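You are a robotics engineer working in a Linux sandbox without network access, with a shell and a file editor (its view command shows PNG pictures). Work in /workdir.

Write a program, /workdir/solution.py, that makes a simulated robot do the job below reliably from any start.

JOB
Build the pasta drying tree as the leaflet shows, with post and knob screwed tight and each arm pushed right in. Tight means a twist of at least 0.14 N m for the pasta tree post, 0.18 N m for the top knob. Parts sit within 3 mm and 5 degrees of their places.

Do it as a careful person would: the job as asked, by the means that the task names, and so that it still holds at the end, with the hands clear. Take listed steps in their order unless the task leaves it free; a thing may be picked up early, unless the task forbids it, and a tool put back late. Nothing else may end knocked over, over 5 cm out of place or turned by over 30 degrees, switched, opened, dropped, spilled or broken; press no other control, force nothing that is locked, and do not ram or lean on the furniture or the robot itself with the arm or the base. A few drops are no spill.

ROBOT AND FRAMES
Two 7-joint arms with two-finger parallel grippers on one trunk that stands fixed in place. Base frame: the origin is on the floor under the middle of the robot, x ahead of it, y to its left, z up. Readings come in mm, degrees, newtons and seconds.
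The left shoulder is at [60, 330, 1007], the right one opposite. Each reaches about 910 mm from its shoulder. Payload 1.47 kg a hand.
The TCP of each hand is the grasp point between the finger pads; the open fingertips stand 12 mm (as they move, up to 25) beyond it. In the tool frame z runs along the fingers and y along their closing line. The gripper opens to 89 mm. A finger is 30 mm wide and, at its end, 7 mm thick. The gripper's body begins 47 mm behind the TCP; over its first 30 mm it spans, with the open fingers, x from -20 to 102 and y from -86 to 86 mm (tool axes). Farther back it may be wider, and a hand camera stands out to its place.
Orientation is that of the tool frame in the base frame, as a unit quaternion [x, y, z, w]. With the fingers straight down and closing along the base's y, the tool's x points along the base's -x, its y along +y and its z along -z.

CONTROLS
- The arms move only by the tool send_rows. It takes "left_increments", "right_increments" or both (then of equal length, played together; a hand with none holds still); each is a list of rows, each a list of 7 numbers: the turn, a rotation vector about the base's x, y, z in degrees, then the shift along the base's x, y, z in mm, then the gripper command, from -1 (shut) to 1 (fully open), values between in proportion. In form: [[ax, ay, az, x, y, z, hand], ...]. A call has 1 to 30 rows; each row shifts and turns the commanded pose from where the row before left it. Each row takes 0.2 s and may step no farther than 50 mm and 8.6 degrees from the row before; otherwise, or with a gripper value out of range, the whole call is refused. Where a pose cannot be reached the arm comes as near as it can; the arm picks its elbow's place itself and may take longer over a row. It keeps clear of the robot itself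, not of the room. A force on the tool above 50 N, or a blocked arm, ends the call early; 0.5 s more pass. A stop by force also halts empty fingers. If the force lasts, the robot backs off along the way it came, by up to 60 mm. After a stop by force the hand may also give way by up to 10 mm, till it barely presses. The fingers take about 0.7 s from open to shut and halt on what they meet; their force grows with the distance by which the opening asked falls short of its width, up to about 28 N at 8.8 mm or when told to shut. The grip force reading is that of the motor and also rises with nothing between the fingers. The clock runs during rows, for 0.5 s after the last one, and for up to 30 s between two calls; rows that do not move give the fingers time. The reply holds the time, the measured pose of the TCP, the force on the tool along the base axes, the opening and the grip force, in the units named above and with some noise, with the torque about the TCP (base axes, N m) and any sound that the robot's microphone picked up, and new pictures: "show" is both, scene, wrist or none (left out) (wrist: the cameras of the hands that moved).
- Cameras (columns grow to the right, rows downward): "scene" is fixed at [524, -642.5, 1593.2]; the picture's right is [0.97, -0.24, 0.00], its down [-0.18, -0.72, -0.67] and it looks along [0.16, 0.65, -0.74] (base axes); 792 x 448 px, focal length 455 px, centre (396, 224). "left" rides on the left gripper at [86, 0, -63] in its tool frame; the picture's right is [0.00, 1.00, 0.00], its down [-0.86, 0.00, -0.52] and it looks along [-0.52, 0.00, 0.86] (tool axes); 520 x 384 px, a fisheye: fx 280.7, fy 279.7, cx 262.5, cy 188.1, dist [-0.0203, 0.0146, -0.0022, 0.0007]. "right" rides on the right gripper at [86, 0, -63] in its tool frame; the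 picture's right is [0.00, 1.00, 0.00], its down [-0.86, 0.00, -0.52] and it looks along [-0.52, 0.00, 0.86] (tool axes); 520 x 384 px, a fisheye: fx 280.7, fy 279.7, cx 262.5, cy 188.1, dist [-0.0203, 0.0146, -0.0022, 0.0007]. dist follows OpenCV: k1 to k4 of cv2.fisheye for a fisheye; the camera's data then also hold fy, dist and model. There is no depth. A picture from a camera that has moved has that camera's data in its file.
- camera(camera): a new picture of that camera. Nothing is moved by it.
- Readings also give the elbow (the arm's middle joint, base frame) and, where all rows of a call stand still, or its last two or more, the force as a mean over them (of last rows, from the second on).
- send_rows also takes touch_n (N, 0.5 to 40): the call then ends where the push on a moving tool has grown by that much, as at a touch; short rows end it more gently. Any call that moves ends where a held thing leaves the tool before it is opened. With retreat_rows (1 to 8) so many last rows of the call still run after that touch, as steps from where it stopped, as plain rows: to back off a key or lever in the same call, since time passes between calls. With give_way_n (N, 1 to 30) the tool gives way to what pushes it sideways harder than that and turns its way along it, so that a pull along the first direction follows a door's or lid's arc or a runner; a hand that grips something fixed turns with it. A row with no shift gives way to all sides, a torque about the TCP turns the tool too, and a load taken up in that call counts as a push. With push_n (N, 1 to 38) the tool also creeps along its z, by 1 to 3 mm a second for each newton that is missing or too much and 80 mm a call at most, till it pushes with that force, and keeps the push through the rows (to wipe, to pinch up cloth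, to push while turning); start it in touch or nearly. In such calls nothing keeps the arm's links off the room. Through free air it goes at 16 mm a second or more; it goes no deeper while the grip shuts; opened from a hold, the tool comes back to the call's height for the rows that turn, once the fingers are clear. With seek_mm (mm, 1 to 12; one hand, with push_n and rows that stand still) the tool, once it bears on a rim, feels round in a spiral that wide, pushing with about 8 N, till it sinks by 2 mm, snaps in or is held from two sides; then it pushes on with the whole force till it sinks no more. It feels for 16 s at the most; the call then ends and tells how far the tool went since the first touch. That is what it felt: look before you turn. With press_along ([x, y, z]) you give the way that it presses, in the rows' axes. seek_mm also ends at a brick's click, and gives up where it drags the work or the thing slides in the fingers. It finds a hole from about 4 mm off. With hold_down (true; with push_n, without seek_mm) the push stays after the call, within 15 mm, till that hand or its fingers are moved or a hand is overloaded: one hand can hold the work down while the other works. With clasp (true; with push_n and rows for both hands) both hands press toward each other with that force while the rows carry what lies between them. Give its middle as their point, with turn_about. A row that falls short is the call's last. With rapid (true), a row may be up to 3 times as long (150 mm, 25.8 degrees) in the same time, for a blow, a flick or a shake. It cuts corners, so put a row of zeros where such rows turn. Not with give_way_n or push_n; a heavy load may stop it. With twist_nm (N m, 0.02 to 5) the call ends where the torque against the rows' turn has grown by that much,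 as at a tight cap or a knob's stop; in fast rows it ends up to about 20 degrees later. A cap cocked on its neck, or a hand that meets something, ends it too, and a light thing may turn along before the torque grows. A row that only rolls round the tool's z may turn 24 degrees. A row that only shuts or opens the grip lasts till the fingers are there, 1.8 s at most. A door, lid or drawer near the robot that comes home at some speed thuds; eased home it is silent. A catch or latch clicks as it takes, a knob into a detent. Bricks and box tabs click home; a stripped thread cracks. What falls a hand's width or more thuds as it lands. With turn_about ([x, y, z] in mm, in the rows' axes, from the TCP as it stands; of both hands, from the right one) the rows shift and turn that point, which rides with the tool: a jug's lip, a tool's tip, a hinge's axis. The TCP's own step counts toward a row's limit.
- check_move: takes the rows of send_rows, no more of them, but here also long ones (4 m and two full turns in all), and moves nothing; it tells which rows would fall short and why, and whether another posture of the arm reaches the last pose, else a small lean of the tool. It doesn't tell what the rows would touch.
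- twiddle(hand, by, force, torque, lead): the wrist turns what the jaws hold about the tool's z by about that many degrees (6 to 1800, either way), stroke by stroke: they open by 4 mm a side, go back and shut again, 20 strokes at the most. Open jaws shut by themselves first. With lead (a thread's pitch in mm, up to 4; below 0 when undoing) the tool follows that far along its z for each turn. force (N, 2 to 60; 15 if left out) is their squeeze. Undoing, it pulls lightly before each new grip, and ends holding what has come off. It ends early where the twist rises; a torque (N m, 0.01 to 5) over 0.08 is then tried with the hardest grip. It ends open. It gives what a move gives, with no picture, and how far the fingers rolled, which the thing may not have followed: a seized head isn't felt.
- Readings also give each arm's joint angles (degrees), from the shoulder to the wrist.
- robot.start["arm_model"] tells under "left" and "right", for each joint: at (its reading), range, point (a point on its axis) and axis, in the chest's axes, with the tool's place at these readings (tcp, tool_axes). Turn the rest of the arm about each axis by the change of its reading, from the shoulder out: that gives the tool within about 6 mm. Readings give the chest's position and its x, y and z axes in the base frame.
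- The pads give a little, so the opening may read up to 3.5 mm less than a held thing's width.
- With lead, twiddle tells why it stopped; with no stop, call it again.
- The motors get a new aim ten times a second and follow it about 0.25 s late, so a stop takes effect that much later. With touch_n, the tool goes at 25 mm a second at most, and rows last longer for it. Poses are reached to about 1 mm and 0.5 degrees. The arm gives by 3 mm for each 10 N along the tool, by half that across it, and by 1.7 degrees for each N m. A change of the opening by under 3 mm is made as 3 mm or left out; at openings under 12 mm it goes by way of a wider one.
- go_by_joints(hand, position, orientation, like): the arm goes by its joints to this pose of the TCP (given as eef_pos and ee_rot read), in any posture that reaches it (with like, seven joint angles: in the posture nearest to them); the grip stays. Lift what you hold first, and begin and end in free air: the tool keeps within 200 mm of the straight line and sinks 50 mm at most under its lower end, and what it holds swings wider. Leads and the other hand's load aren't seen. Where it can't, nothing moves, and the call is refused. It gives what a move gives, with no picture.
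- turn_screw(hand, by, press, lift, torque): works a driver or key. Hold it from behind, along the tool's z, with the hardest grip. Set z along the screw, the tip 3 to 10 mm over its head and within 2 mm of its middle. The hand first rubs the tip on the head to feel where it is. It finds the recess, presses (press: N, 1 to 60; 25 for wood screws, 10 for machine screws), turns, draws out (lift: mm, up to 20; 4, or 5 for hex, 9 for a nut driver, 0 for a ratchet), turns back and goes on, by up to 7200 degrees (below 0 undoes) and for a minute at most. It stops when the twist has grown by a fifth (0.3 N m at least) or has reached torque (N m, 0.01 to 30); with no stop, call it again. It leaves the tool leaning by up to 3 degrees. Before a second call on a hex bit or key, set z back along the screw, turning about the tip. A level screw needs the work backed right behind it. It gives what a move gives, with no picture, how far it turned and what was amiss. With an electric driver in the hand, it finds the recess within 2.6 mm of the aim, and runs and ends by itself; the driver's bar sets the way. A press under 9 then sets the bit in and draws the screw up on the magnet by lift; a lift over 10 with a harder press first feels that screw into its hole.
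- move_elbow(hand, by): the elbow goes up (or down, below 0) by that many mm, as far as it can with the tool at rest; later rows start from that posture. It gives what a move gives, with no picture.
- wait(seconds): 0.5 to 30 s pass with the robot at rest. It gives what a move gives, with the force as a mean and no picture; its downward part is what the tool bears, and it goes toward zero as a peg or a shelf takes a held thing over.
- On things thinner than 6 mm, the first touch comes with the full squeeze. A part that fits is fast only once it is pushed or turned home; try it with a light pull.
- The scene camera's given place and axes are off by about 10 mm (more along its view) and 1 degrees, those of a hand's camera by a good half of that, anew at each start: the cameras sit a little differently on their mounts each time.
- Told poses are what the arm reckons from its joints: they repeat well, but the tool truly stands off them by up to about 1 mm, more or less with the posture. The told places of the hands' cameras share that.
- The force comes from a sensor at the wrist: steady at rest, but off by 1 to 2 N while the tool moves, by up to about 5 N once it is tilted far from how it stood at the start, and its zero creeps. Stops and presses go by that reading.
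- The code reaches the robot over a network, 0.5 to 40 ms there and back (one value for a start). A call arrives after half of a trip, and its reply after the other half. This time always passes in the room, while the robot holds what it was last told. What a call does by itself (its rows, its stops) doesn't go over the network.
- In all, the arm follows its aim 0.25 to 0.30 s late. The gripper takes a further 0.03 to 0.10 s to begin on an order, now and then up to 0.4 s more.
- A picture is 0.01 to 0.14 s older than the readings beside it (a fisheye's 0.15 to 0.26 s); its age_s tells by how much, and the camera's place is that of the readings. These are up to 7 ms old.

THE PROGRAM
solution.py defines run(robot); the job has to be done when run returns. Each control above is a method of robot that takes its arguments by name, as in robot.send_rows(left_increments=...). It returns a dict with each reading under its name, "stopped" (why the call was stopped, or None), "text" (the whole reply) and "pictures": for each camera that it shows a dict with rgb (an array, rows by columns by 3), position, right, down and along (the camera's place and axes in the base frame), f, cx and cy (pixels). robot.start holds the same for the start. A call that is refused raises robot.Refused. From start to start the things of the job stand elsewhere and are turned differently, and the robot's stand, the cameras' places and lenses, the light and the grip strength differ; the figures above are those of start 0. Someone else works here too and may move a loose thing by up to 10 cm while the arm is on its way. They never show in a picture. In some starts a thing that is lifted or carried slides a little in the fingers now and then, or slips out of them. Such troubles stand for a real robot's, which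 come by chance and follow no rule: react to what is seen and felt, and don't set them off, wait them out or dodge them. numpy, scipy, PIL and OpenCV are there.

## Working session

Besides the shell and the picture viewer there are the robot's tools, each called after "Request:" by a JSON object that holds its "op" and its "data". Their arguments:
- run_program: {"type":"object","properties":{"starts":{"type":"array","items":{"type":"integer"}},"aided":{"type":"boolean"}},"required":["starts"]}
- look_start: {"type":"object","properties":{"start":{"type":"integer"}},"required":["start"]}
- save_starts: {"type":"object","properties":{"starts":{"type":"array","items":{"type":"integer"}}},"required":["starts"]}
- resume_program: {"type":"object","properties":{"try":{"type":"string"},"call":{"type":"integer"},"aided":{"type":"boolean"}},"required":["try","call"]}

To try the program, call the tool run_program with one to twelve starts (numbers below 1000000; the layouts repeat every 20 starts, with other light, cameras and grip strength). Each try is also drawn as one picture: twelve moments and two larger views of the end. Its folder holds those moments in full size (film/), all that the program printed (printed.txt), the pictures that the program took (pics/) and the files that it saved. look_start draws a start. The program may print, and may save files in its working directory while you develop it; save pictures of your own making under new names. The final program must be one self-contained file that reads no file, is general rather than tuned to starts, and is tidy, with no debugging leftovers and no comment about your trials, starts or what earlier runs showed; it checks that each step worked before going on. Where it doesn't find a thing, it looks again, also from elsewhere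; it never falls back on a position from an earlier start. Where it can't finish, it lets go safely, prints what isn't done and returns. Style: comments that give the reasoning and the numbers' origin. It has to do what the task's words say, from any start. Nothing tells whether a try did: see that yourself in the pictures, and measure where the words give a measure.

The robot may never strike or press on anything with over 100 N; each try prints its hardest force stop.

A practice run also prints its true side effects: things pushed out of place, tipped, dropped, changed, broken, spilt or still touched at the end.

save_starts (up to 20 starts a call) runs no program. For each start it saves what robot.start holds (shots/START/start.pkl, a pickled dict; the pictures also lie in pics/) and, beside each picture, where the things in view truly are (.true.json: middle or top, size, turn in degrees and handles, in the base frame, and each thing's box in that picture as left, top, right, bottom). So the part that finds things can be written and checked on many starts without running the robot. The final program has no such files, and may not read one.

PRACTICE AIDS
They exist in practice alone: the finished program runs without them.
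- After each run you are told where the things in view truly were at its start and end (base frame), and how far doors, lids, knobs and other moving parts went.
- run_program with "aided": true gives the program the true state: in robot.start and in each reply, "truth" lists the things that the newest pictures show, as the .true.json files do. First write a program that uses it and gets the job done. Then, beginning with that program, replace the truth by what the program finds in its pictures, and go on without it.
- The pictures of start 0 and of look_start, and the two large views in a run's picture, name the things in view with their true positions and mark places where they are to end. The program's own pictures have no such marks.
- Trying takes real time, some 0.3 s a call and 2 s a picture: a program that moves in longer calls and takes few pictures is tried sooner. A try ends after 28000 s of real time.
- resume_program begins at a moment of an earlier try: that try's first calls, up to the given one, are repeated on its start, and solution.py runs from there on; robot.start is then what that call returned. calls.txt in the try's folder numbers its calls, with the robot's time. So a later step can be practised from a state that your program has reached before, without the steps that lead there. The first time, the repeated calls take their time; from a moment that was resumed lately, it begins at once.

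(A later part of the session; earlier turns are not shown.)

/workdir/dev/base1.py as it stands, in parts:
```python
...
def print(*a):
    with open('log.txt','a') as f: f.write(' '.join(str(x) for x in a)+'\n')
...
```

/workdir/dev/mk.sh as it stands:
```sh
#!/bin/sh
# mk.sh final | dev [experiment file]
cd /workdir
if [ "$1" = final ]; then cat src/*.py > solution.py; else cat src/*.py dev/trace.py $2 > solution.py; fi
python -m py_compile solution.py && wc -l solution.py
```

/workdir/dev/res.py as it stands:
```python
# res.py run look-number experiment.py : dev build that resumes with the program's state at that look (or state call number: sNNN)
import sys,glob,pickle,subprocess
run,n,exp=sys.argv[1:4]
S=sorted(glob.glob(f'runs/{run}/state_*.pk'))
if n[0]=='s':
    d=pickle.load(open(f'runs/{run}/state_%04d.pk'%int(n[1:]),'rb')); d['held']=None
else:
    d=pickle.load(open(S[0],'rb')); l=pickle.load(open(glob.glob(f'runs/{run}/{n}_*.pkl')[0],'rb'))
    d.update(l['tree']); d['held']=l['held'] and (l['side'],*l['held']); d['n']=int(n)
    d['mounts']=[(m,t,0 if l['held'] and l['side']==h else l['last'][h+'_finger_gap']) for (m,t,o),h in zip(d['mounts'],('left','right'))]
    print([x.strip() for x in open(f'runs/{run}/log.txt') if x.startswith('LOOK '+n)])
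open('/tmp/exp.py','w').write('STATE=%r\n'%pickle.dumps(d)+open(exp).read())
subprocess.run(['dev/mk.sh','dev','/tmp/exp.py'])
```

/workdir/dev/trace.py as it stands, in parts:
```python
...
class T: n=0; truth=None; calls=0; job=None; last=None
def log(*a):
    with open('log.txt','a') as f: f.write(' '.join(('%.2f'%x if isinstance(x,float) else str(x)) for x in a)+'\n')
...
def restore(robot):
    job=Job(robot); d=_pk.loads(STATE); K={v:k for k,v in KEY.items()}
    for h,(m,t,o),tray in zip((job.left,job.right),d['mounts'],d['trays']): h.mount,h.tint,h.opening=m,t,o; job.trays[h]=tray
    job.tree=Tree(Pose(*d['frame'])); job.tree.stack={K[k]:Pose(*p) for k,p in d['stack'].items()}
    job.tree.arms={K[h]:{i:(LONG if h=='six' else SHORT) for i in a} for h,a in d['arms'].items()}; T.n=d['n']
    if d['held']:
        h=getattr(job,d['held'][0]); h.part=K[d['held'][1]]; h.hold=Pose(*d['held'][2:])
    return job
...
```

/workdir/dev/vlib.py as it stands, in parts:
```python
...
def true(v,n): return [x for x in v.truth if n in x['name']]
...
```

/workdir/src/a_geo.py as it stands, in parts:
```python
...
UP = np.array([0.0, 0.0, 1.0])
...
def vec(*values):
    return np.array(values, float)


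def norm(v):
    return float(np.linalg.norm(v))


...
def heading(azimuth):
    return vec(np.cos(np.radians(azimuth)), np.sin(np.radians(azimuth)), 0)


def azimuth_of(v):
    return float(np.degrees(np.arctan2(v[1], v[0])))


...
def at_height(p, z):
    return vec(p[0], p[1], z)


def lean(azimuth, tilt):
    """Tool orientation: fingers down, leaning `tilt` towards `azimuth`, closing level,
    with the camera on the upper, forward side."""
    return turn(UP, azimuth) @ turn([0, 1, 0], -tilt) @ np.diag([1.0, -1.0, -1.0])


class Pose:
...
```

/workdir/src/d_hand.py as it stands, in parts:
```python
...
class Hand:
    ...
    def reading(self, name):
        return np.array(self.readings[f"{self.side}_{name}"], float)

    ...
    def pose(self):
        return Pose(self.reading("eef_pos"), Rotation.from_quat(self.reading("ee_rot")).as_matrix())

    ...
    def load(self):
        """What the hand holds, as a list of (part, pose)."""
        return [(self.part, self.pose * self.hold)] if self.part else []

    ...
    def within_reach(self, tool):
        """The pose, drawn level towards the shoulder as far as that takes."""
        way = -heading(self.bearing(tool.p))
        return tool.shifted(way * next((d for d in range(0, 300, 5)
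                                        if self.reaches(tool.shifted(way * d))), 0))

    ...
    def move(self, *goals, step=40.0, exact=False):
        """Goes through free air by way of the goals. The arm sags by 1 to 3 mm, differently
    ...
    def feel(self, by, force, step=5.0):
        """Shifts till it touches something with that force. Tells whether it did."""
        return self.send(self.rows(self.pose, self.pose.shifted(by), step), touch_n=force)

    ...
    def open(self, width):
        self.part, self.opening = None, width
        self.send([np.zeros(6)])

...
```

View /workdir/v/a.png

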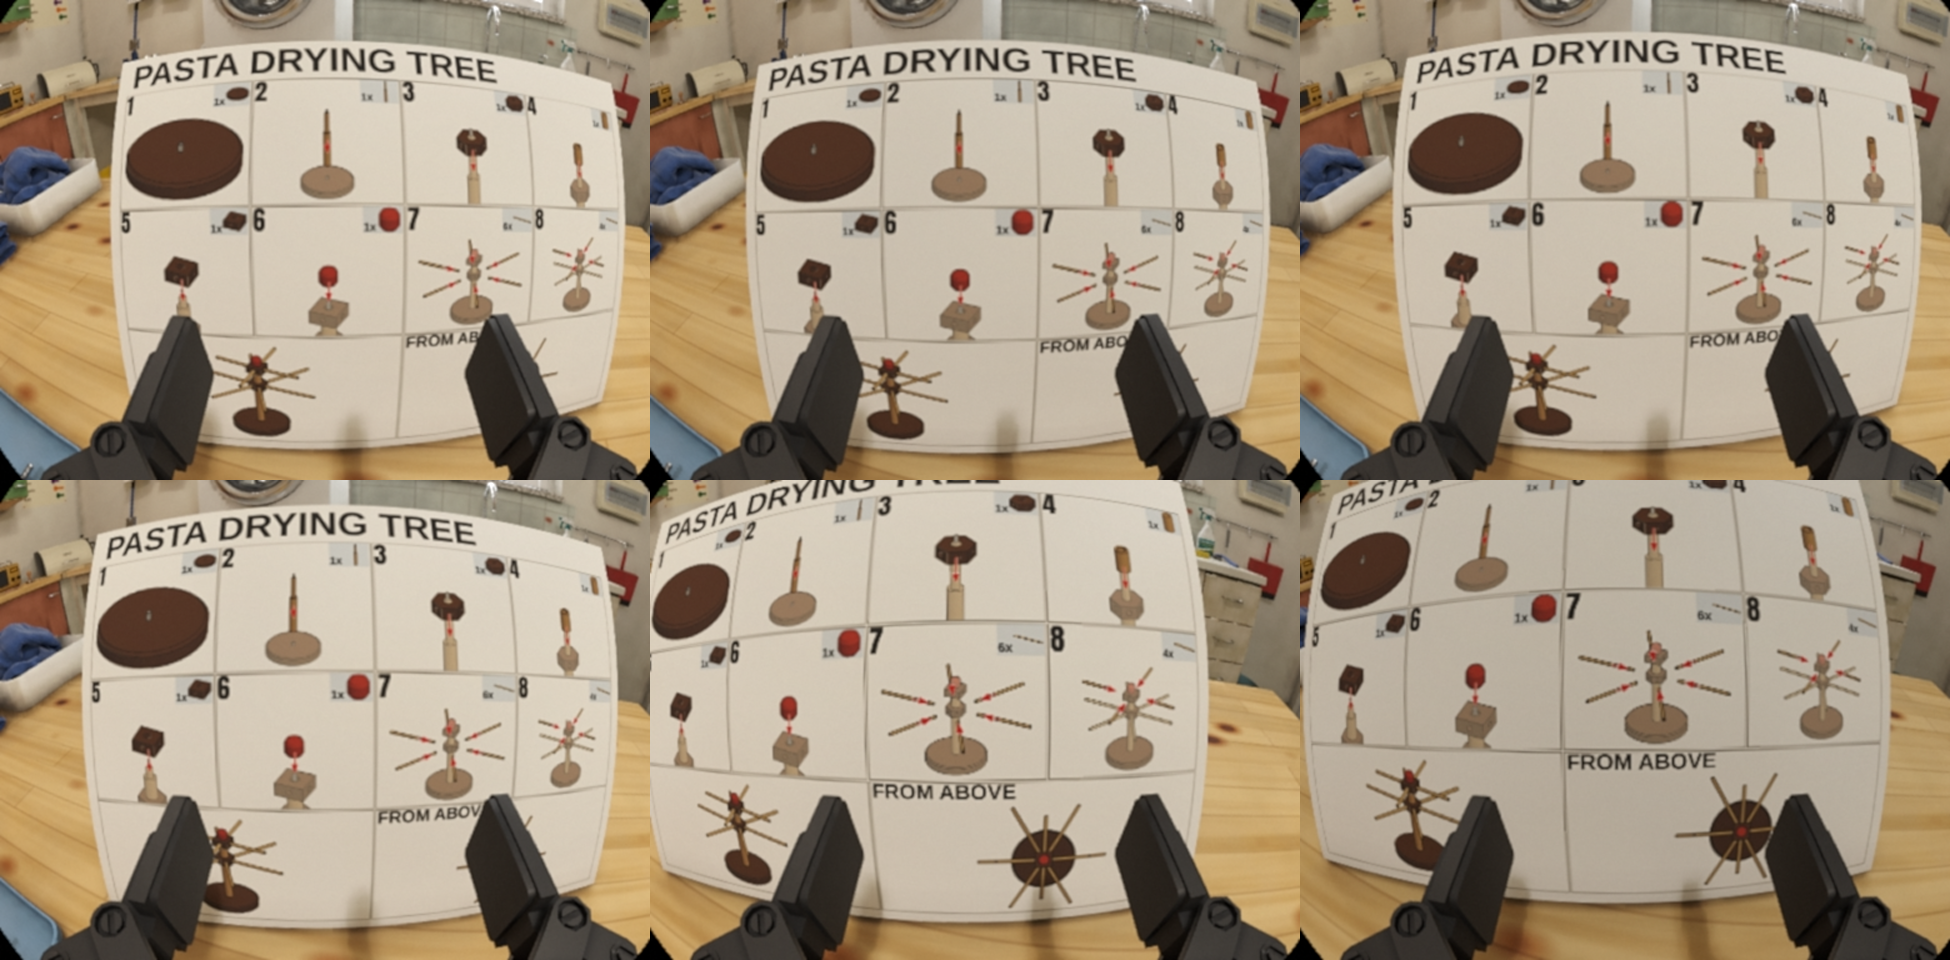

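```bash
cd /workdir; tail -45 runs/012_start0/log.txt | cut -c1-170; python - <<'E'
import cv2,glob,numpy as np,json
ims=[]
for n,c in (('012',(470,130)),('012',(432,243)),('015',(100,50)),('015',(120,170)),('008',(270,120)),('008',(272,255))):
    im=cv2.imread('runs/002_start0/pics/%s_right.png'%n); x,y=c; x=min(max(x,50),470); y=max(y,50)
    im=im[y-50:y+50,x-50:x+50]; im=np.uint8(255*(im/255.)**0.55)
    ims.append(cv2.resize(im,None,fx=4,fy=4,interpolation=cv2.INTER_CUBIC))
cv2.imwrite('v/a.png',np.vstack([np.hstack(ims[i:i+3]) for i in range(0,len(ims),3)]))
for t in json.load(open('shots/0/pics/000_scene.true.json'))['things']:
    if 'long' in t['name'] and t['centre'][1]>360: continue
    print(t)
E
```

```text
 l at [659.5 199.4 943.5] e [-1.4 15.9 -0.5] a [0.8 0.2 0.4] F [-9.6, 17.2, 1.2] T [0.15, 0.1, -0.39] gap 9.9 27.9 J [19, 22, -21, 101, 55, 57, -102] t 614.4
 r at [ 699.2   76.6 1018.1] e [  9.2 -17.5   0.1] a [-0.5 -0.4 -0.9] F [6.4, -16.8, 1.3] T [-0.17, 0.02, 0.21] gap 54.1 27.4 J [39, 30, -8, 86, -20, 20, 31] t 614.4
   ROD hub [699.  75. 931.] (-72.0, 1) [([667.0, 176.0, 930.0], 'r', np.float64(105.9), -72.0, [923.0, 937.0])]
 l at [660.3 199.2 943.2] e [-1.1 17.1 -0.8] a [0.8 0.3 0.4] F [-10.7, 18.6, 1.0] T [0.21, 0.11, -0.43] gap 9.9 27.7 J [19, 22, -21, 101, 55, 57, -102] t 615.6
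 r at [ 700.    77.  1018.4] e [ 10.5 -18.6   0.4] a [-0.8 -0.4 -0.9] F [7.1, -18.1, 1.6] T [-0.24, 0.0, 0.25] gap 54.1 27.5 J [39, 30, -8, 86, -20, 20, 31] t 615.6
   ROD hub [700.  76. 932.] (-72.0, 1) [([667.0, 176.0, 930.0], 'r', np.float64(105.3), -72.0, [923.0, 937.0])]
 l at [655.3 202.7 944.4] e [0.4 0.6 0.4] a [ 0.4 -0.1  0.3] F [1.0, -1.2, -0.8] T [0.22, 0.03, 0.11] gap 9.6 28.2 J [19, 21, -21, 102, 56, 57, -103] t 617.6
 r at [ 697.4   75.7 1018.7] e [1.4 0.1 0.7] a [ 0.1 -0.8  0.2] F [3.8, 0.3, 0.5] T [-0.12, -0.22, 0.06] gap 54.1 28.1 J [38, 29, -7, 88, -20, 18, 30] t 617.6
   ROD hub [698.  75. 932.] (-71.0, 1) [([663.0, 180.0, 931.0], 'r', np.float64(110.7), -71.0, [924.0, 938.0])]
 l at [654.7 203.8 944.1] e [0.3 0.3 0.1] a [ 0.2 -0.1  0.3] F [1.1, -1.2, -0.3] T [0.09, 0.02, 0.09] gap 9.6 28.0 J [19, 21, -21, 102, 56, 57, -103] t 618.7
 r at [ 697.4   75.6 1018.8] e [1.2 0.5 0.8] a [ 0.2 -0.8  0.1] F [3.9, 0.5, 0.4] T [-0.08, -0.21, 0.05] gap 54.1 27.6 J [38, 29, -7, 88, -20, 18, 30] t 618.7
   ROD hub [698.  75. 932.] (-71.0, 1) [([662.0, 181.0, 931.0], 'r', np.float64(111.9), -72.0, [924.0, 938.0])]
 l at [654.2 205.3 944.1] e [0.2 0.4 0.1] a [ 0.2 -0.1  0.1] F [0.2, -1.2, 0.0] T [0.11, -0.02, 0.08] gap 9.6 27.6 J [19, 21, -21, 102, 56, 58, -103] t 619.8
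 r at [ 697.    75.4 1018.9] e [0.7 0.8 0.9] a [ 0.2 -0.7  0.2] F [4.2, 1.3, 0.2] T [-0.04, -0.23, 0.04] gap 54.1 27.9 J [38, 29, -7, 88, -20, 18, 30] t 619.8
   ROD hub [698.  75. 932.] (-71.0, 1) [([662.0, 182.0, 931.0], 'r', np.float64(112.9), -72.0, [924.0, 938.0])]
 l at [653.9 206.8 943.9] e [ 0.4  0.4 -0.1] a [ 0.2 -0.2  0.4] F [0.8, -0.9, -0.2] T [0.07, 0.01, 0.07] gap 9.6 28.1 J [18, 20, -21, 103, 56, 58, -103] t 621.0
 r at [ 697.2   75.2 1018.9] e [0.7 1.  0.9] a [ 0.4 -0.6  0.2] F [4.0, 1.4, 0.3] T [0.02, -0.2, 0.06] gap 54.1 27.4 J [38, 29, -6, 88, -20, 18, 30] t 621.0
   ROD hub [698.  75. 932.] (-71.0, 1) [([661.0, 184.0, 931.0], 'r', np.float64(115.1), -72.0, [924.0, 938.0])]
 l at [653.4 207.9 943.8] e [ 0.4  0.1 -0.2] a [ 0.2 -0.2  0.4] F [1.0, -1.5, -0.4] T [0.11, -0.02, 0.13] gap 9.6 27.8 J [18, 20, -21, 103, 56, 58, -104] t 622.1
 r at [ 697.3   75.3 1018.8] e [0.7 1.6 0.8] a [ 0.4 -0.6  0.2] F [3.6, 1.5, 0.2] T [-0.01, -0.21, 0.06] gap 54.1 28.3 J [38, 29, -6, 88, -20, 18, 30] t 622.1
   ROD hub [698.  75. 932.] (-71.0, 1) [([661.0, 185.0, 931.0], 'r', np.float64(116.1), -72.0, [923.0, 938.0])]
 l at [652.9 209.  943.8] e [ 0.3 -0.2 -0.2] a [ 0.2 -0.1  0.1] F [0.6, -1.5, -0.1] T [0.14, 0.0, 0.1] gap 9.6 27.8 J [18, 20, -21, 103, 56, 58, -104] t 623.2
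 r at [ 697.2   74.5 1019. ] e [0.4 1.3 1. ] a [ 0.5 -0.7  0.2] F [3.8, 1.7, 0.1] T [0.06, -0.24, 0.04] gap 54.1 28.0 J [38, 29, -6, 88, -20, 18, 30] t 623.2
   ROD hub [698.  75. 932.] (-71.0, 1) [([660.0, 186.0, 931.0], 'r', np.float64(117.3), -72.0, [923.0, 938.0])]
 l at [652.4 210.5 943.8] e [ 0.3 -0.2 -0.2] a [ 0.2 -0.2  0.4] F [0.9, -1.1, 0.1] T [0.07, 0.02, 0.06] gap 9.6 27.7 J [18, 20, -21, 103, 56, 58, -104] t 624.4
 r at [ 697.5   74.2 1018.9] e [0.6 1.5 0.9] a [ 0.5 -0.6  0.2] F [3.4, 2.2, 0.2] T [0.11, -0.12, 0.02] gap 54.1 27.4 J [38, 29, -6, 88, -20, 18, 30] t 624.4
   ROD hub [698.  75. 932.] (-71.0, 1) [([660.0, 188.0, 931.0], 'r', np.float64(119.2), -72.0, [923.0, 938.0])]
 l at [651.6 212.2 943.5] e [-0.1  0.1 -0.5] a [ 0.2 -0.1  0.1] F [0.3, -0.7, 0.0] T [0.07, 0.02, 0.04] gap 9.6 28.3 J [18, 20, -21, 103, 56, 58, -104] t 625.5
 r at [ 697.5   74.1 1018.9] e [0.4 1.8 0.9] a [ 0.6 -0.6  0.3] F [3.3, 2.1, 0.4] T [0.09, -0.01, 0.0] gap 54.1 28.0 J [38, 29, -6, 88, -20, 18, 30] t 625.5
   ROD hub [698.  75. 932.] (-71.0, 1) [([659.0, 189.0, 930.0], 'r', np.float64(120.5), -72.0, [923.0, 938.0])]
 l at [651.2 213.4 944.5] e [ 0.  -0.1  0.5] a [ 0.2 -0.1  0.1] F [0.7, -1.4, 0.0] T [0.13, 0.06, -0.01] gap 9.6 28.5 J [18, 20, -21, 103, 56, 58, -104] t 626.6
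 r at [ 697.6   74.1 1018.9] e [0.4 2.3 0.9] a [ 0.5 -0.4  0.3] F [2.9, 2.3, 0.9] T [-0.01, 0.14, 0.03] gap 54.1 27.5 J [38, 29, -6, 88, -19, 18, 30] t 626.6
   ROD hub [698.  75. 932.] (-71.0, 1) [([658.0, 190.0, 931.0], 'r', np.float64(121.8), -72.0, [924.0, 938.0])]
 l at [650.3 214.9 944. ] e [-0.4 -0.  -0. ] a [ 0.3 -0.2  0.2] F [0.3, -1.3, 0.0] T [0.11, 0.03, 0.02] gap 9.6 28.3 J [18, 20, -21, 103, 56, 58, -104] t 627.8
 r at [ 697.5   74.1 1019. ] e [0.1 2.8 1. ] a [ 0.5 -0.3  0.3] F [2.8, 1.9, 0.8] T [-0.08, 0.17, 0.02] gap 54.1 27.9 J [38, 29, -6, 88, -19, 18, 30] t 627.8
   ROD hub [698.  74. 932.] (-71.0, 1) [([658.0, 192.0, 931.0], 'r', np.float64(124.6), -72.0, [924.0, 938.0])]
 l at [649.6 216.2 944. ] e [-0.7 -0.2 -0. ] a [ 0.2 -0.1  0.1] F [0.3, -1.6, -0.1] T [0.14, 0.02, 0.03] gap 9.6 27.9 J [18, 20, -21, 103, 56, 58, -104] t 628.9
 r at [ 697.    73.6 1019.1] e [-0.5  2.8  1.1] a [ 0.5 -0.4  0.3] F [2.7, 2.4, 0.2] T [0.01, 0.02, 0.01] gap 54.1 27.6 J [38, 29, -6, 88, -19, 18, 29] t 628.9
   ROD hub [698.  74. 932.] (-71.0, 1) [([657.0, 193.0, 931.0], 'r', np.float64(125.9), -72.0, [924.0, 938.0])]
 l at [649.2 217.8 943.9] e [-0.6  0.  -0.1] a [ 0.2 -0.1  0.1] F [0.1, -1.5, -0.1] T [0.12, 0.0, 0.04] gap 9.6 27.6 J [18, 20, -21, 104, 56, 58, -105] t 630.0
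 r at [ 697.2   73.4 1019.1] e [-0.5  3.   1.1] a [ 0.6 -0.3  0.3] F [3.2, 3.3, 0.2] T [0.2, -0.16, -0.01] gap 54.1 27.7 J [37, 29, -6, 88, -19, 18, 29] t 630.0
   ROD hub [698.  74. 932.] (-71.0, 1) [([656.0, 195.0, 931.0], 'r', np.float64(128.1), -72.0, [923.0, 938.0])]
 l at [649.5 218.8 943.8] e [ 0.2 -0.4 -0.2] a [ 0.2 -0.1  0.1] F [0.3, -1.3, 0.0] T [0.11, 0.02, 0.02] gap 9.6 27.4 J [18, 20, -21, 104, 56, 58, -105] t 631.2
 r at [ 697.3   73.2 1019.1] e [-0.6  3.3  1.1] a [ 0.6 -0.3  0.3] F [2.5, 3.1, 1.8] T [0.04, 0.15, -0.03] gap 54.1 27.6 J [37, 29, -6, 88, -19, 18, 29] t 631.2
   ROD hub [698.  74. 932.] (-71.0, 1) [([657.0, 196.0, 931.0], 'r', np.float64(128.7), -72.0, [923.0, 938.0])]
{'name': 'pasta tree foot', 'centre': [699.0, 87.0, 761.0], 'size': [200.0, 200.0, 42.0], 'yaw': -164.0, 'tilt': 0, 'foot_top_z': [740.0, 782.0], 'box': [357, 203, 439, 269]}
{'name': 'six-sided hub', 'centre': [596.0, -115.0, 757.0], 'size': [56.0, 65.0, 26.0], 'yaw': -89.0, 'tilt': 0, 'foot_top_z': [744.0, 770.0], 'box': [357, 294, 387, 326]}
{'name': 'long drying arm', 'centre': [674.0, 351.0, 761.0], 'size': [190.0, 10.0, 10.0], 'yaw': -1.0, 'tilt': 10, 'foot_top_z': [755.0, 767.0], 'box': [335, 160, 402, 171]}
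{'name': 'square hub', 'centre': [696.0, -113.0, 757.0], 'size': [54.0, 54.0, 26.0], 'yaw': -89.0, 'tilt': 0, 'foot_top_z': [744.0, 770.0], 'box': [402, 285, 433, 317]}
{'name': 'short drying arm', 'centre': [632.0, -210.0, 761.0], 'size': [135.0, 10.0, 10.0], 'yaw': 1.0, 'tilt': 11, 'foot_top_z': [755.0, 767.0], 'box': [365, 336, 431, 355]}
{'name': 'short drying arm', 'centre': [633.0, -245.0, 761.0], 'size': [135.0, 10.0, 10.0], 'yaw': 1.0, 'tilt': 11, 'foot_top_z': [755.0, 767.0], 'box': [368, 352, 436, 371]}
{'name': 'short drying arm', 'centre': [634.0, -280.0, 761.0], 'size': [135.0, 10.0, 10.0], 'yaw': 1.0, 'tilt': 11, 'foot_top_z': [755.0, 767.0], 'box': [372, 368, 441, 389]}
{'name': 'short drying arm', 'centre': [634.0, -315.0, 761.0], 'size': [135.0, 10.0, 10.0], 'yaw': 1.0, 'tilt': 11, 'foot_top_z': [755.0, 767.0], 'box': [376, 385, 447, 407]}
{'name': 'spacer sleeve', 'centre': [791.0, -112.0, 766.0], 'size': [28.0, 27.0, 45.0], 'yaw': -89.0, 'tilt': 0, 'foot_top_z': [744.0, 789.0], 'box': [452, 279, 466, 301]}
{'name': 'pasta tree post', 'centre': [673.0, 304.0, 766.0], 'size': [26.0, 26.0, 260.0], 'yaw': -91.0, 'tilt': 90, 'foot_top_z': [752.0, 780.0], 'box': [324, 167, 418, 185]}
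{'name': 'top knob', 'centre': [792.0, -202.0, 761.0], 'size': [34.0, 32.0, 34.0], 'yaw': -89.0, 'tilt': 0, 'foot_top_z': [744.0, 778.0], 'box': [464, 317, 481, 336]}
```

View /workdir/v/a.png

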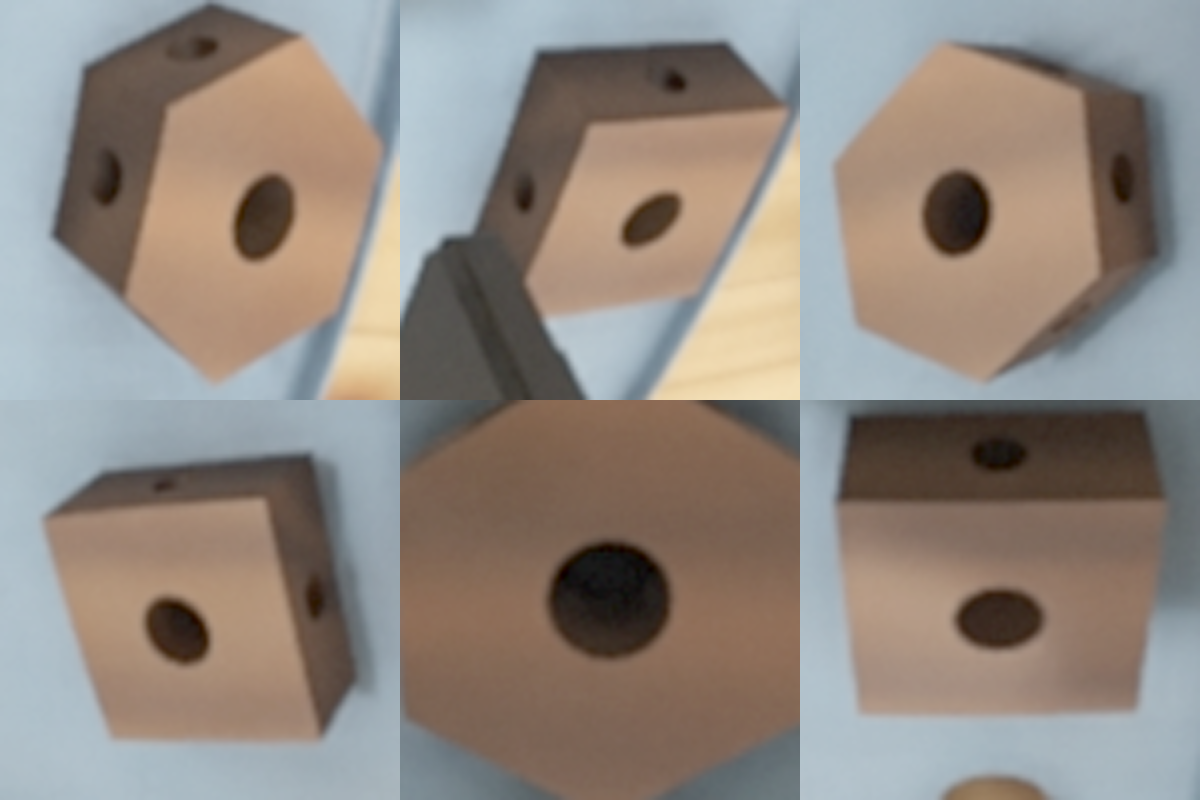

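```bash
cd /workdir; grep LOOK runs/023_start2/log.txt | tail -2; tail -3 runs/023_start2/calls.txt | cut -c1-150
cat > dev/e18.py <<'E'
def rods(robot,tag=''):
    robot.camera(camera='scene'); h=[x for x in T.truth if 'six' in x['name']][0]; c=vec(*h['centre'])
    L=sorted([x for x in T.truth if 'drying' in x['name'] and x['centre'][2]>850],key=lambda x:(x['name'],(azimuth_of(vec(*x['centre'])-c)-h['yaw']+15)%360))
    log('RODS',tag,c,h['yaw'],'t',h['tilt'],*['%.1f/%d'%(norm((vec(*x['centre'])-c)[:2])-x['size'][0]/2,x['centre'][2]-(c[2] if 'long' in x['name'] else c[2]+71)) for x in L])
    return c,L
def experiment(robot):
    j=restore(robot); l,r=j.left,j.right
    c,L=rods(robot); u=heading(103)
    for h,s in ((l,1),(r,-1)):
        h.opening=0; p=c+s*u*230; p[2]=926
        h.move(h.within_reach(Pose(at_height(p,1060),lean(13,25)))); h.move(Pose(p,lean(13,25)),exact=True)
    for h,s in ((l,1),(r,-1)):
        h.feel(-s*u*30,2.5,step=1.5); rods(robot)
    def both(d):
        n=int(np.ceil(abs(d)/2))
        rep=robot.send_rows(left_increments=[[0,0,0,*(-u*d/n),-1]]*n+[[0]*6+[-1]]*3,right_increments=[[0,0,0,*(u*d/n),-1]]*n+[[0]*6+[-1]]*3)
        l.readings.update(rep); log('BOTH',d,l.pose.p,r.pose.p,'dist',norm(l.pose.p-r.pose.p),l.reading('ft_force'),r.reading('ft_force'),rep['stopped'],[x for x in rep['text'].split('\n') if 'hear' in x]); rods(robot)
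    k=0
    for d in (4,4,4,4,4,3,3,3,2,2,2,2,2):
        both(d); k+=d
        if norm(l.reading('ft_force'))>39: break
    both(-k-12)
E
python dev/res.py 023_start2 $(grep LOOK runs/023_start2/log.txt | tail -1 | cut -c6-8) dev/e18.py
```

```text
LOOK 114_add_arm t1575 call 1168
LOOK 115_sight_arm t1612 call 1202
1202 1612.6 s camera
1203 1613.5 s send_rows
1204 1616.3 s send_rows
1451 solution.py
['LOOK 115_sight_arm t1612 call 1202']
```

Request:
{"op": "resume_program", "data": {"try": "023_start2", "call": 1204, "aided": true}}

```text
start 2: the program ran to its end; ended at 1659 s after 40 calls; force stops 0; side effects: none; picture: runs/024_start2/film.png
truly, at the start (base frame, mm): pasta tree foot middle [689.0, 38.0, 761.0], turned -92.0 degrees; six-sided hub middle [595.0, -165.0, 757.0], turned -90.0 degrees; long drying arm middle [679.0, 480.0, 761.0], turned 4.0 degrees; long drying arm middle [682.0, 445.0, 761.0], turned 4.0 degrees; long drying arm middle [685.0, 410.0, 761.0], turned 4.0 degrees; long drying arm middle [687.0, 375.0, 761.0], turned 4.0 degrees; long drying arm middle [690.0, 341.0, 761.0], turned 4.0 degrees; long drying arm middle [692.0, 306.0, 761.0], turned 4.0 degrees; square hub middle [695.0, -165.0, 757.0], turned -90.0 degrees; short drying arm middle [630.0, -261.0, 761.0], turned 0.0 degrees; short drying arm middle [630.0, -296.0, 761.0], turned 0.0 degrees; short drying arm middle [630.0, -331.0, 761.0], turned 0.0 degrees; short drying arm middle [630.0, -366.0, 761.0], turned 0.0 degrees; spacer sleeve middle [790.0, -165.0, 766.0], turned -90.0 degrees; pasta tree post middle [696.0, 260.0, 766.0], turned -86.0 degrees; top knob middle [790.0, -255.0, 761.0], turned -90.0 degrees
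truly, at the end (base frame, mm): pasta tree foot middle [741.0, 55.0, 761.0], turned 139.0 degrees; six-sided hub middle [741.0, 55.0, 931.0], turned 165.0 degrees; long drying arm middle [846.0, 24.0, 926.0], turned 163.0 degrees; long drying arm middle [766.0, -48.0, 928.0], turned 103.0 degrees; long drying arm middle [659.0, -19.0, 926.0], turned 41.0 degrees; long drying arm middle [639.0, 88.0, 926.0], turned -18.0 degrees; long drying arm middle [716.0, 160.0, 927.0], turned -77.0 degrees; long drying arm middle [826.0, 130.0, 924.0], turned -140.0 degrees; square hub middle [741.0, 55.0, 1002.0], turned 163.0 degrees; short drying arm middle [820.0, 34.0, 998.0], turned 165.0 degrees; short drying arm middle [768.0, 132.0, 999.0], turned -111.0 degrees; short drying arm middle [665.0, 80.0, 999.0], turned -18.0 degrees; spacer sleeve middle [741.0, 56.0, 967.0], turned 151.0 degrees; pasta tree post middle [741.0, 55.0, 898.0], turned 120.0 degrees; top knob middle [741.0, 55.0, 1032.0], turned 151.0 degrees; long pasta arms tray middle [688.0, 366.0, 753.0], turned -86.0 degrees
```

```bash
cd /workdir; grep -vE "experiment.move" runs/024_start2/log.txt | cut -c1-170
```

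```text
RODS  [740.  55. 931.] 166.00 t 0 13.0/-5 15.3/-5 15.1/-5 13.7/-5 17.5/-7 17.1/-6 12.6/-3 11.6/-3 13.8/-4 14.1/-3
   experiment.feel l t1629 [691.1 269.4 925.4] az13.0 F [-0.9  0.8  0.5] Tz0.00 g0.0 J 33 21 -28 107 2 29 19 STOP stopped in row 10 (left hand): the force on the tool cha
RODS  [740.  55. 931.] 166.00 t 0 13.0/-4 15.3/-5 15.1/-5 13.9/-5 17.5/-7 16.1/-6 12.6/-3 11.6/-3 13.8/-4 14.1/-3
   experiment.feel r t1632 [ 790.2 -157.9  927.2] az13.0 F [-0.7 -1.   0.1] Tz0.01 g0.0 J -1 43 22 72 -21 42 11 STOP stopped in row 12 (right hand): the force on the tool
RODS  [740.  55. 931.] 166.00 t 0 13.0/-5 15.3/-5 15.1/-5 13.7/-4 17.5/-7 17.1/-6 12.6/-3 11.6/-3 13.8/-4 14.1/-4
BOTH 4 [691.3 269.5 925.3] [ 790.5 -157.8  927.1] dist 438.67 [-1.7  3.2  0.5] [-0.2 -4.   0.7] None []
RODS  [740.  55. 931.] 166.00 t 0 13.0/-4 15.3/-5 15.1/-5 13.7/-5 17.5/-7 17.1/-6 12.6/-3 11.6/-3 13.8/-4 14.1/-4
BOTH 4 [691.9 269.4 925.4] [ 790.  -157.8  927.2] dist 438.32 [-4.3  7.2  1.5] [ 0.5 -6.8  0.4] None []
RODS  [740.  55. 931.] 166.00 t 0 13.0/-4 15.3/-5 14.1/-5 13.9/-5 17.5/-7 16.1/-6 12.6/-3 11.6/-3 13.8/-4 14.4/-4
BOTH 4 [692.  269.2 925.6] [ 790.6 -157.4  927.3] dist 437.85 [-6.1 11.1  2.1] [  1.2 -10.3   1.5] None []
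RODS  [740.  55. 931.] 166.00 t 0 13.0/-4 16.1/-5 14.1/-5 13.9/-5 18.2/-7 16.1/-6 12.6/-3 11.6/-3 14.0/-4 14.4/-3
BOTH 4 [692.5 269.4 925.7] [ 790.5 -157.   927.7] dist 437.52 [-7.2 14.1  2.1] [  1.8 -13.3   1.2] None []
RODS  [740.  55. 931.] 166.00 t 0 12.3/-4 16.1/-5 14.1/-5 13.9/-5 17.5/-7 15.9/-6 12.9/-3 11.6/-3 14.0/-4 14.4/-3
BOTH 4 [693.9 269.3 926. ] [ 790.6 -156.6  928. ] dist 436.74 [-7.9 18.3  2.3] [  2.4 -16.    1.8] None []
RODS  [740.  55. 931.] 166.00 t 0 12.6/-4 15.4/-5 13.2/-4 13.9/-5 18.3/-7 15.6/-5 11.9/-3 10.7/-3 14.0/-4 14.7/-3
BOTH 3 [694.2 269.1 926.1] [ 790.7 -155.9  928.3] dist 435.82 [-9.  21.   3.5] [  3.3 -18.5   2.6] None []
RODS  [740.  55. 931.] 166.00 t 0 12.6/-4 15.4/-5 13.2/-4 14.2/-5 18.3/-7 15.6/-5 12.2/-3 10.7/-3 14.0/-4 14.7/-4
BOTH 3 [694.2 268.8 926.4] [ 791.  -155.4  928.6] dist 435.11 [-9.8 23.9  4.1] [  3.6 -20.8   2.5] None []
RODS  [740.  55. 931.] 165.00 t 0 11.6/-4 15.4/-5 12.4/-4 14.2/-5 18.3/-7 15.6/-5 12.2/-3 10.7/-3 15.0/-4 15.0/-4
BOTH 3 [695.  268.6 926.6] [ 790.6 -154.9  929.1] dist 434.16 [-10.6  26.6   4.7] [  4.2 -22.8   2.9] None []
RODS  [741.  55. 931.] 165.00 t 0 12.6/-4 15.5/-5 12.0/-4 14.2/-5 18.3/-7 15.6/-5 12.2/-3 10.9/-3 14.2/-4 14.7/-4
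BOTH 2 [695.1 268.3 926.7] [ 791.1 -154.1  929.5] dist 433.18 [-11.5  27.5   6. ] [  4.3 -24.4   3.5] None []
RODS  [741.  55. 931.] 165.00 t 0 12.9/-4 15.5/-5 11.2/-4 14.2/-5 17.6/-7 14.7/-5 12.2/-3 10.9/-3 14.2/-4 14.7/-4
BOTH 2 [696.  268.  927.2] [ 791.1 -153.6  929.8] dist 432.20 [-11.7  29.7   6.7] [  4.8 -25.7   3.8] None []
RODS  [741.  55. 931.] 165.00 t 0 12.9/-4 15.5/-5 11.2/-4 14.5/-5 18.4/-7 14.4/-5 12.2/-3 10.9/-3 14.2/-4 14.1/-4
BOTH 2 [696.7 267.8 927.5] [ 791.1 -153.6  929.9] dist 431.85 [-12.1  31.5   6.9] [  5.2 -26.5   3.5] None []
RODS  [741.  55. 931.] 165.00 t 0 11.9/-4 15.5/-5 11.2/-4 14.5/-5 18.4/-7 14.4/-5 12.5/-3 10.9/-3 14.2/-4 14.1/-4
BOTH 2 [697.  267.5 927.7] [ 791.5 -153.7  930. ] dist 431.68 [-13.   32.5   7. ] [  5.4 -28.4   3.2] None []
RODS  [741.  55. 931.] 165.00 t 0 12.2/-4 15.5/-5 11.2/-4 14.5/-5 18.4/-7 13.5/-5 12.5/-3 11.2/-3 14.2/-4 14.1/-4
BOTH 2 [697.  267.3 928. ] [ 791.7 -153.6  930.1] dist 431.43 [-14.2  34.3   8.4] [  6.1 -30.    3.5] None []
RODS  [741.  55. 931.] 165.00 t 0 12.2/-4 14.8/-5 10.3/-3 14.5/-5 18.4/-7 13.5/-5 12.5/-3 11.2/-3 14.2/-4 14.4/-4
BOTH -51 [688.7 281.2 925.7] [ 791.8 -169.8  926.5] dist 462.64 [-0.2 -0.7  0.4] [-1.2  0.   0.1] None []
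RODS  [741.  55. 931.] 165.00 t 0 12.2/-5 15.5/-5 11.0/-3 14.5/-5 18.4/-7 12.9/-4 12.5/-3 11.2/-3 14.2/-4 14.1/-3
END cpu 0.39 calls 40
```

```bash
cd /workdir; python - <<'E'
s=open('dev/e18.py').read()
s=s.replace("def both(d):\n        n=int(np.ceil(abs(d)/2))","def both(d,z=0):\n        n=int(np.ceil(max(abs(d),abs(z))/2))")
s=s.replace("*(-u*d/n)","*((-u*d+z*UP)/n)").replace("*(u*d/n)","*((u*d+z*UP)/n)")
a=s.index("    k=0")
s=s[:a]+'''    both(3); both(0,4); both(2,4); both(3,2); both(3,2)
    k=11
    for d in (4,4,4,4,4,4,3,3,3,3,2,2,2,2,2,2):
        both(d); k+=d
        if min(norm(l.reading('ft_force')),norm(r.reading('ft_force')))>41 or norm(l.reading('ft_force'))>46: break
    both(-k-12)
    rods(robot)
'''
open('dev/e18.py','w').write(s)
E
python dev/res.py 023_start2 115 dev/e18.py
```

```text
1453 solution.py
['LOOK 115_sight_arm t1612 call 1202']
```

Request:
{"op": "resume_program", "data": {"try": "023_start2", "call": 1204, "aided": true}}

```text
start 2: the program ran to its end; ended at 1665 s after 55 calls; force stops 0; side effects: pasta long is still touched; pasta long is still touched; picture: runs/025_start2/film.png
truly, at the start (base frame, mm): pasta tree foot middle [689.0, 38.0, 761.0], turned -92.0 degrees; six-sided hub middle [595.0, -165.0, 757.0], turned -90.0 degrees; long drying arm middle [679.0, 480.0, 761.0], turned 4.0 degrees; long drying arm middle [682.0, 445.0, 761.0], turned 4.0 degrees; long drying arm middle [685.0, 410.0, 761.0], turned 4.0 degrees; long drying arm middle [687.0, 375.0, 761.0], turned 4.0 degrees; long drying arm middle [690.0, 341.0, 761.0], turned 4.0 degrees; long drying arm middle [692.0, 306.0, 761.0], turned 4.0 degrees; square hub middle [695.0, -165.0, 757.0], turned -90.0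 degrees; short drying arm middle [630.0, -261.0, 761.0], turned 0.0 degrees; short drying arm middle [630.0, -296.0, 761.0], turned 0.0 degrees; short drying arm middle [630.0, -331.0, 761.0], turned 0.0 degrees; short drying arm middle [630.0, -366.0, 761.0], turned 0.0 degrees; spacer sleeve middle [790.0, -165.0, 766.0], turned -90.0 degrees; pasta tree post middle [696.0, 260.0, 766.0], turned -86.0 degrees; top knob middle [790.0, -255.0, 761.0], turned -90.0 degrees
truly, at the end (base frame, mm): pasta tree foot middle [742.0, 55.0, 761.0], turned 138.0 degrees; six-sided hub middle [742.0, 55.0, 931.0], turned 164.0 degrees; long drying arm middle [846.0, 22.0, 926.0], turned 162.0 degrees; long drying arm middle [768.0, -48.0, 931.0], turned 104.0 degrees; long drying arm middle [659.0, -18.0, 926.0], turned 41.0 degrees; long drying arm middle [639.0, 86.0, 927.0], turned -17.0 degrees; long drying arm middle [719.0, 159.0, 928.0], turned -78.0 degrees; long drying arm middle [828.0, 128.0, 924.0], turned -140.0 degrees; square hub middle [742.0, 55.0, 1002.0], turned 162.0 degrees; short drying arm middle [820.0, 31.0, 998.0], turned 163.0 degrees; short drying arm middle [770.0, 132.0, 999.0], turned -111.0 degrees; short drying arm middle [665.0, 77.0, 999.0], turned -15.0 degrees; spacer sleeve middle [742.0, 55.0, 967.0], turned 150.0 degrees; pasta tree post middle [742.0, 55.0, 898.0], turned 119.0 degrees; long pasta arms tray middle [688.0, 366.0, 753.0], turned -86.0 degrees; pasta tree parts tray middle [690.0, -255.0, 750.0], turned -90.0 degrees
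*3,right_increments=[[0,0,0,*((u*d+z*UP)/n),-1]]*n+[[0]*6+[-1]]*3)
  File "solution.py", line 1407, in g
    T.calls+=1; r=f(**k)
                  ~^^^^^
           ~~~~~~~~~~~~^^
Refused: the rows must be a list of 1 to 30 entries
```

```bash
cd /workdir; grep -vE "experiment.move" runs/025_start2/log.txt | awk '/BOTH/{b=$0} /RODS/{print substr(b,1,150), "||", $(NF-7), $(NF-4)} /Trace|Error/'
```

```text
 || 15.1/-5 17.1/-6
 || 15.1/-5 16.1/-6
 || 15.4/-5 16.8/-6
BOTH 3 [691.1 269.5 926.1] [ 789.9 -157.7  927. ] dist 438.48 [-1.9  3.1  1. ] [-0.2 -3.7  0.5] None [] || 14.1/-5 17.1/-6
BOTH 0 [691.2 269.2 930. ] [ 789.8 -156.9  930.4] dist 437.36 [-2.1  3.1  0.1] [ 0.  -2.7  0. ] None [] || 14.1/-3 16.1/-4
BOTH 2 [691.5 268.9 934. ] [ 790.  -156.6  934.5] dist 436.75 [-2.8  5.1  0.2] [ 0.8 -4.4  0.1] None [] || 13.2/-1 16.1/-2
BOTH 3 [691.9 268.9 936. ] [ 789.7 -155.4  937.4] dist 435.43 [-3.4  7.   0.1] [ 1.3 -5.4  0. ] None [] || 12.2/0 16.1/-1
BOTH 3 [692.4 268.2 937.3] [ 789.7 -154.1  939.1] dist 433.37 [-4.1  9.7  0.2] [ 1.4 -7.2 -0.2] None [] || 11.2/1 14.9/0
BOTH 4 [692.6 267.7 937.1] [ 789.6 -154.2  938.6] dist 432.91 [-5.3 13.1  0.3] [  1.8 -11.2   0.2] None [] || 11.2/0 14.9/-1
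BOTH 4 [693.4 267.2 936.8] [ 789.7 -154.2  938.2] dist 432.27 [-6.  16.1  0.2] [  2.3 -14.1   0.2] None [] || 11.0/0 13.9/-1
BOTH 4 [694.2 266.5 936.4] [ 789.9 -154.2  938.1] dist 431.45 [-6.8 18.7  0.3] [  3.4 -18.    0.3] None [] || 11.0/0 13.7/-1
BOTH 4 [694.5 264.6 936.5] [ 790.4 -154.   938.3] dist 429.45 [-7.8 20.9  0.4] [  3.9 -21.1   0.4] None [] || 11.0/0 11.7/-1
BOTH 4 [695.3 264.6 936.6] [ 790.2 -153.9  938. ] dist 429.13 [-8.1 24.   0.5] [  4.6 -23.7   0.5] None [] || 11.0/0 11.5/-1
BOTH 4 [696.1 264.5 936.2] [ 791.5 -153.6  938.1] dist 428.85 [-9.3 28.4  0.6] [  5.4 -26.9   0.3] None [] || 11.0/0 11.7/-1
BOTH 3 [696.9 265.  935.5] [ 790.8 -153.9  938.6] dist 429.31 [-9.6 30.6  0.5] [  6.  -29.3   0.1] None [] || 11.0/0 11.5/-1
BOTH 3 [696.7 265.1 935.3] [ 791.1 -153.8  938.4] dist 429.42 [-1.   0.2  0.3] [-0.8 -1.1  0.4] stopped in row 5 (right hand): the arm was blocked (ha || 11.0/0 11.5/-2
BOTH 3 [697.1 264.8 935. ] [ 791.8 -153.5  938.2] dist 428.90 [-2.2  3.3  0.2] [-0.3 -3.8  0.3] None [] || 11.0/0 11.5/-2
BOTH 3 [697.3 264.8 934.7] [ 791.9 -153.5  938.2] dist 428.88 [-4.   6.1  0.3] [ 0.2 -6.   0.5] None [] || 11.2/0 11.5/-2
BOTH 2 [697.7 265.  934.5] [ 792.  -153.5  938.1] dist 429.01 [-3.7  8.2  0.2] [ 0.7 -7.6  0.2] None [] || 11.2/0 11.3/-2
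BOTH 2 [698.1 265.1 934.2] [ 791.9 -153.5  938.1] dist 429.00 [-5.1 10.5  0.2] [ 1.1 -9.5  0.2] None [] || 11.2/0 11.3/-2
BOTH 2 [698.6 265.2 933.9] [ 792.2 -153.4  938. ] dist 428.96 [-4.3 12.2  0.1] [  1.4 -11.3   0.2] None [] || 11.2/0 11.3/-2
BOTH 2 [699.6 265.5 934.6] [ 792.  -153.5  937.8] dist 429.08 [-3.5 13.9  0.3] [  1.9 -12.9   0. ] None [] || 11.2/0 11.5/-3
BOTH 2 [699.8 265.5 934.6] [ 792.1 -153.4  938.5] dist 428.97 [-4.1 16.   0.3] [  2.1 -14.6   0. ] None [] || 11.2/0 11.5/-3
BOTH 2 [700.  265.4 934.5] [ 792.  -153.4  938.1] dist 428.80 [-4.9 19.6  0.9] [  2.5 -16.6   0.1] None [] || 11.2/0 11.5/-3
Traceback (most recent call last):
```

```bash
cd /workdir; python - <<'E'
s=open('dev/e18.py').read()
a=s.index("    k=11")
s=s[:a]+'''    for d in (4,4,4,4,4): both(d)
    for kw in (dict(clasp=True,push_n=38),dict(clasp=True,push_n=38)):
        rep=robot.send_rows(left_increments=[[0]*6+[-1]]*20,right_increments=[[0]*6+[-1]]*20,**kw)
        l.readings.update(rep); log('BOTH clasp',l.pose.p,r.pose.p,l.reading('ft_force'),r.reading('ft_force'),rep['stopped'],[x for x in rep['text'].split('\\n') if 'hear' in x or 'mean' in x]); rods(robot)
    both(-25); both(-25)
    rods(robot)
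'''
open('dev/e18.py','w').write(s)
E
python dev/res.py 023_start2 115 dev/e18.py
```

```text
1453 solution.py
['LOOK 115_sight_arm t1612 call 1202']
```

Request:
{"op": "resume_program", "data": {"try": "023_start2", "call": 1204, "aided": true}}

```text
start 2: the program ran to its end; ended at 1666 s after 39 calls; force stops 0; side effects: none; picture: runs/026_start2/film.png
truly, at the start (base frame, mm): pasta tree foot middle [689.0, 38.0, 761.0], turned -92.0 degrees; six-sided hub middle [595.0, -165.0, 757.0], turned -90.0 degrees; long drying arm middle [679.0, 480.0, 761.0], turned 4.0 degrees; long drying arm middle [682.0, 445.0, 761.0], turned 4.0 degrees; long drying arm middle [685.0, 410.0, 761.0], turned 4.0 degrees; long drying arm middle [687.0, 375.0, 761.0], turned 4.0 degrees; long drying arm middle [690.0, 341.0, 761.0], turned 4.0 degrees; long drying arm middle [692.0, 306.0, 761.0], turned 4.0 degrees; square hub middle [695.0, -165.0, 757.0], turned -90.0 degrees; short drying arm middle [630.0, -261.0, 761.0], turned 0.0 degrees; short drying arm middle [630.0, -296.0, 761.0], turned 0.0 degrees; short drying arm middle [630.0, -331.0, 761.0], turned 0.0 degrees; short drying arm middle [630.0, -366.0, 761.0], turned 0.0 degrees; spacer sleeve middle [790.0, -165.0, 766.0], turned -90.0 degrees; pasta tree post middle [696.0, 260.0, 766.0], turned -86.0 degrees; top knob middle [790.0, -255.0, 761.0], turned -90.0 degrees
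truly, at the end (base frame, mm): pasta tree foot middle [743.0, 56.0, 761.0], turned 138.0 degrees; six-sided hub middle [743.0, 55.0, 931.0], turned 163.0 degrees; long drying arm middle [847.0, 21.0, 926.0], turned 161.0 degrees; long drying arm middle [769.0, -48.0, 928.0], turned 104.0 degrees; long drying arm middle [659.0, -16.0, 926.0], turned 40.0 degrees; long drying arm middle [641.0, 90.0, 926.0], turned -19.0 degrees; long drying arm middle [722.0, 160.0, 928.0], turned -79.0 degrees; long drying arm middle [830.0, 128.0, 924.0], turned -141.0 degrees; square hub middle [743.0, 55.0, 1002.0], turned 161.0 degrees; short drying arm middle [821.0, 32.0, 998.0], turned 164.0 degrees; short drying arm middle [772.0, 132.0, 999.0], turned -112.0 degrees; short drying arm middle [667.0, 81.0, 999.0], turned -19.0 degrees; spacer sleeve middle [743.0, 56.0, 967.0], turned 149.0 degrees; pasta tree post middle [743.0, 56.0, 898.0], turned 118.0 degrees; top knob middle [743.0, 56.0, 1032.0], turned 150.0 degrees; long pasta arms tray middle [688.0, 366.0, 753.0], turned -86.0 degrees
```

```bash
cd /workdir; grep -vE "experiment.move" runs/026_start2/log.txt | awk '/BOTH/{b=$0} /RODS/{print substr(b,1,250), "||", $(NF-7), $(NF-4)} /Trace|Error/' | tail -8
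```

```text
BOTH 4 [694.2 266.7 936.7] [ 789.6 -154.4  937.6] dist 431.77 [-6.9 18.6  0.5] [  3.1 -17.    0. ] None [] || 11.0/0 13.7/-1
BOTH 4 [694.3 265.3 936.5] [ 790.  -154.2  937.1] dist 430.28 [-7.8 21.3  0.4] [  3.7 -20.8   0.2] None [] || 11.0/0 11.7/-1
BOTH 4 [695.5 264.4 936.6] [ 790.1 -154.1  936.8] dist 429.06 [-7.5 24.5  0.4] [  4.2 -23.4   0.2] None [] || 11.0/0 11.5/-1
BOTH clasp [698.3 265.1 934.6] [ 791.4 -153.7  936.8] [-0.7  0.4 -0.2] [-0.8 -1.3  0.3] stopped in row 20 (left hand): the arm was blocked (hand on something outside); the commanded pose is now the measured one ['left_mean force: [-10.47, 36.4, 0.38] || 11.0/0 11.3/-2
BOTH clasp [705.5 266.9 933.7] [ 792.4 -153.4  936. ] [-1.2  0.8  0. ] [-0.9 -1.1  0.3] stopped in row 20 (left hand): the arm was blocked (hand on something outside); the commanded pose is now the measured one ['left_mean force: [-9.04, 31.9, 1.29]' || 11.0/-1 12.1/-3
BOTH -25 [701.  291.1 933.7] [ 797.9 -177.9  936.3] dist 478.91 [-0.2 -0.4  0.3] [-1.1 -0.1  0.2] None [] || 11.2/-3 12.1/-3
BOTH -25 [695.4 315.7 933.5] [ 803.3 -202.8  936.5] dist 529.62 [ 0.  -0.4  0. ] [-1.6  0.   0.3] None [] || 11.2/-3 12.1/-3
BOTH -25 [695.4 315.7 933.5] [ 803.3 -202.8  936.5] dist 529.62 [ 0.  -0.4  0. ] [-1.6  0.   0.3] None [] || 11.2/-3 12.1/-3
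```

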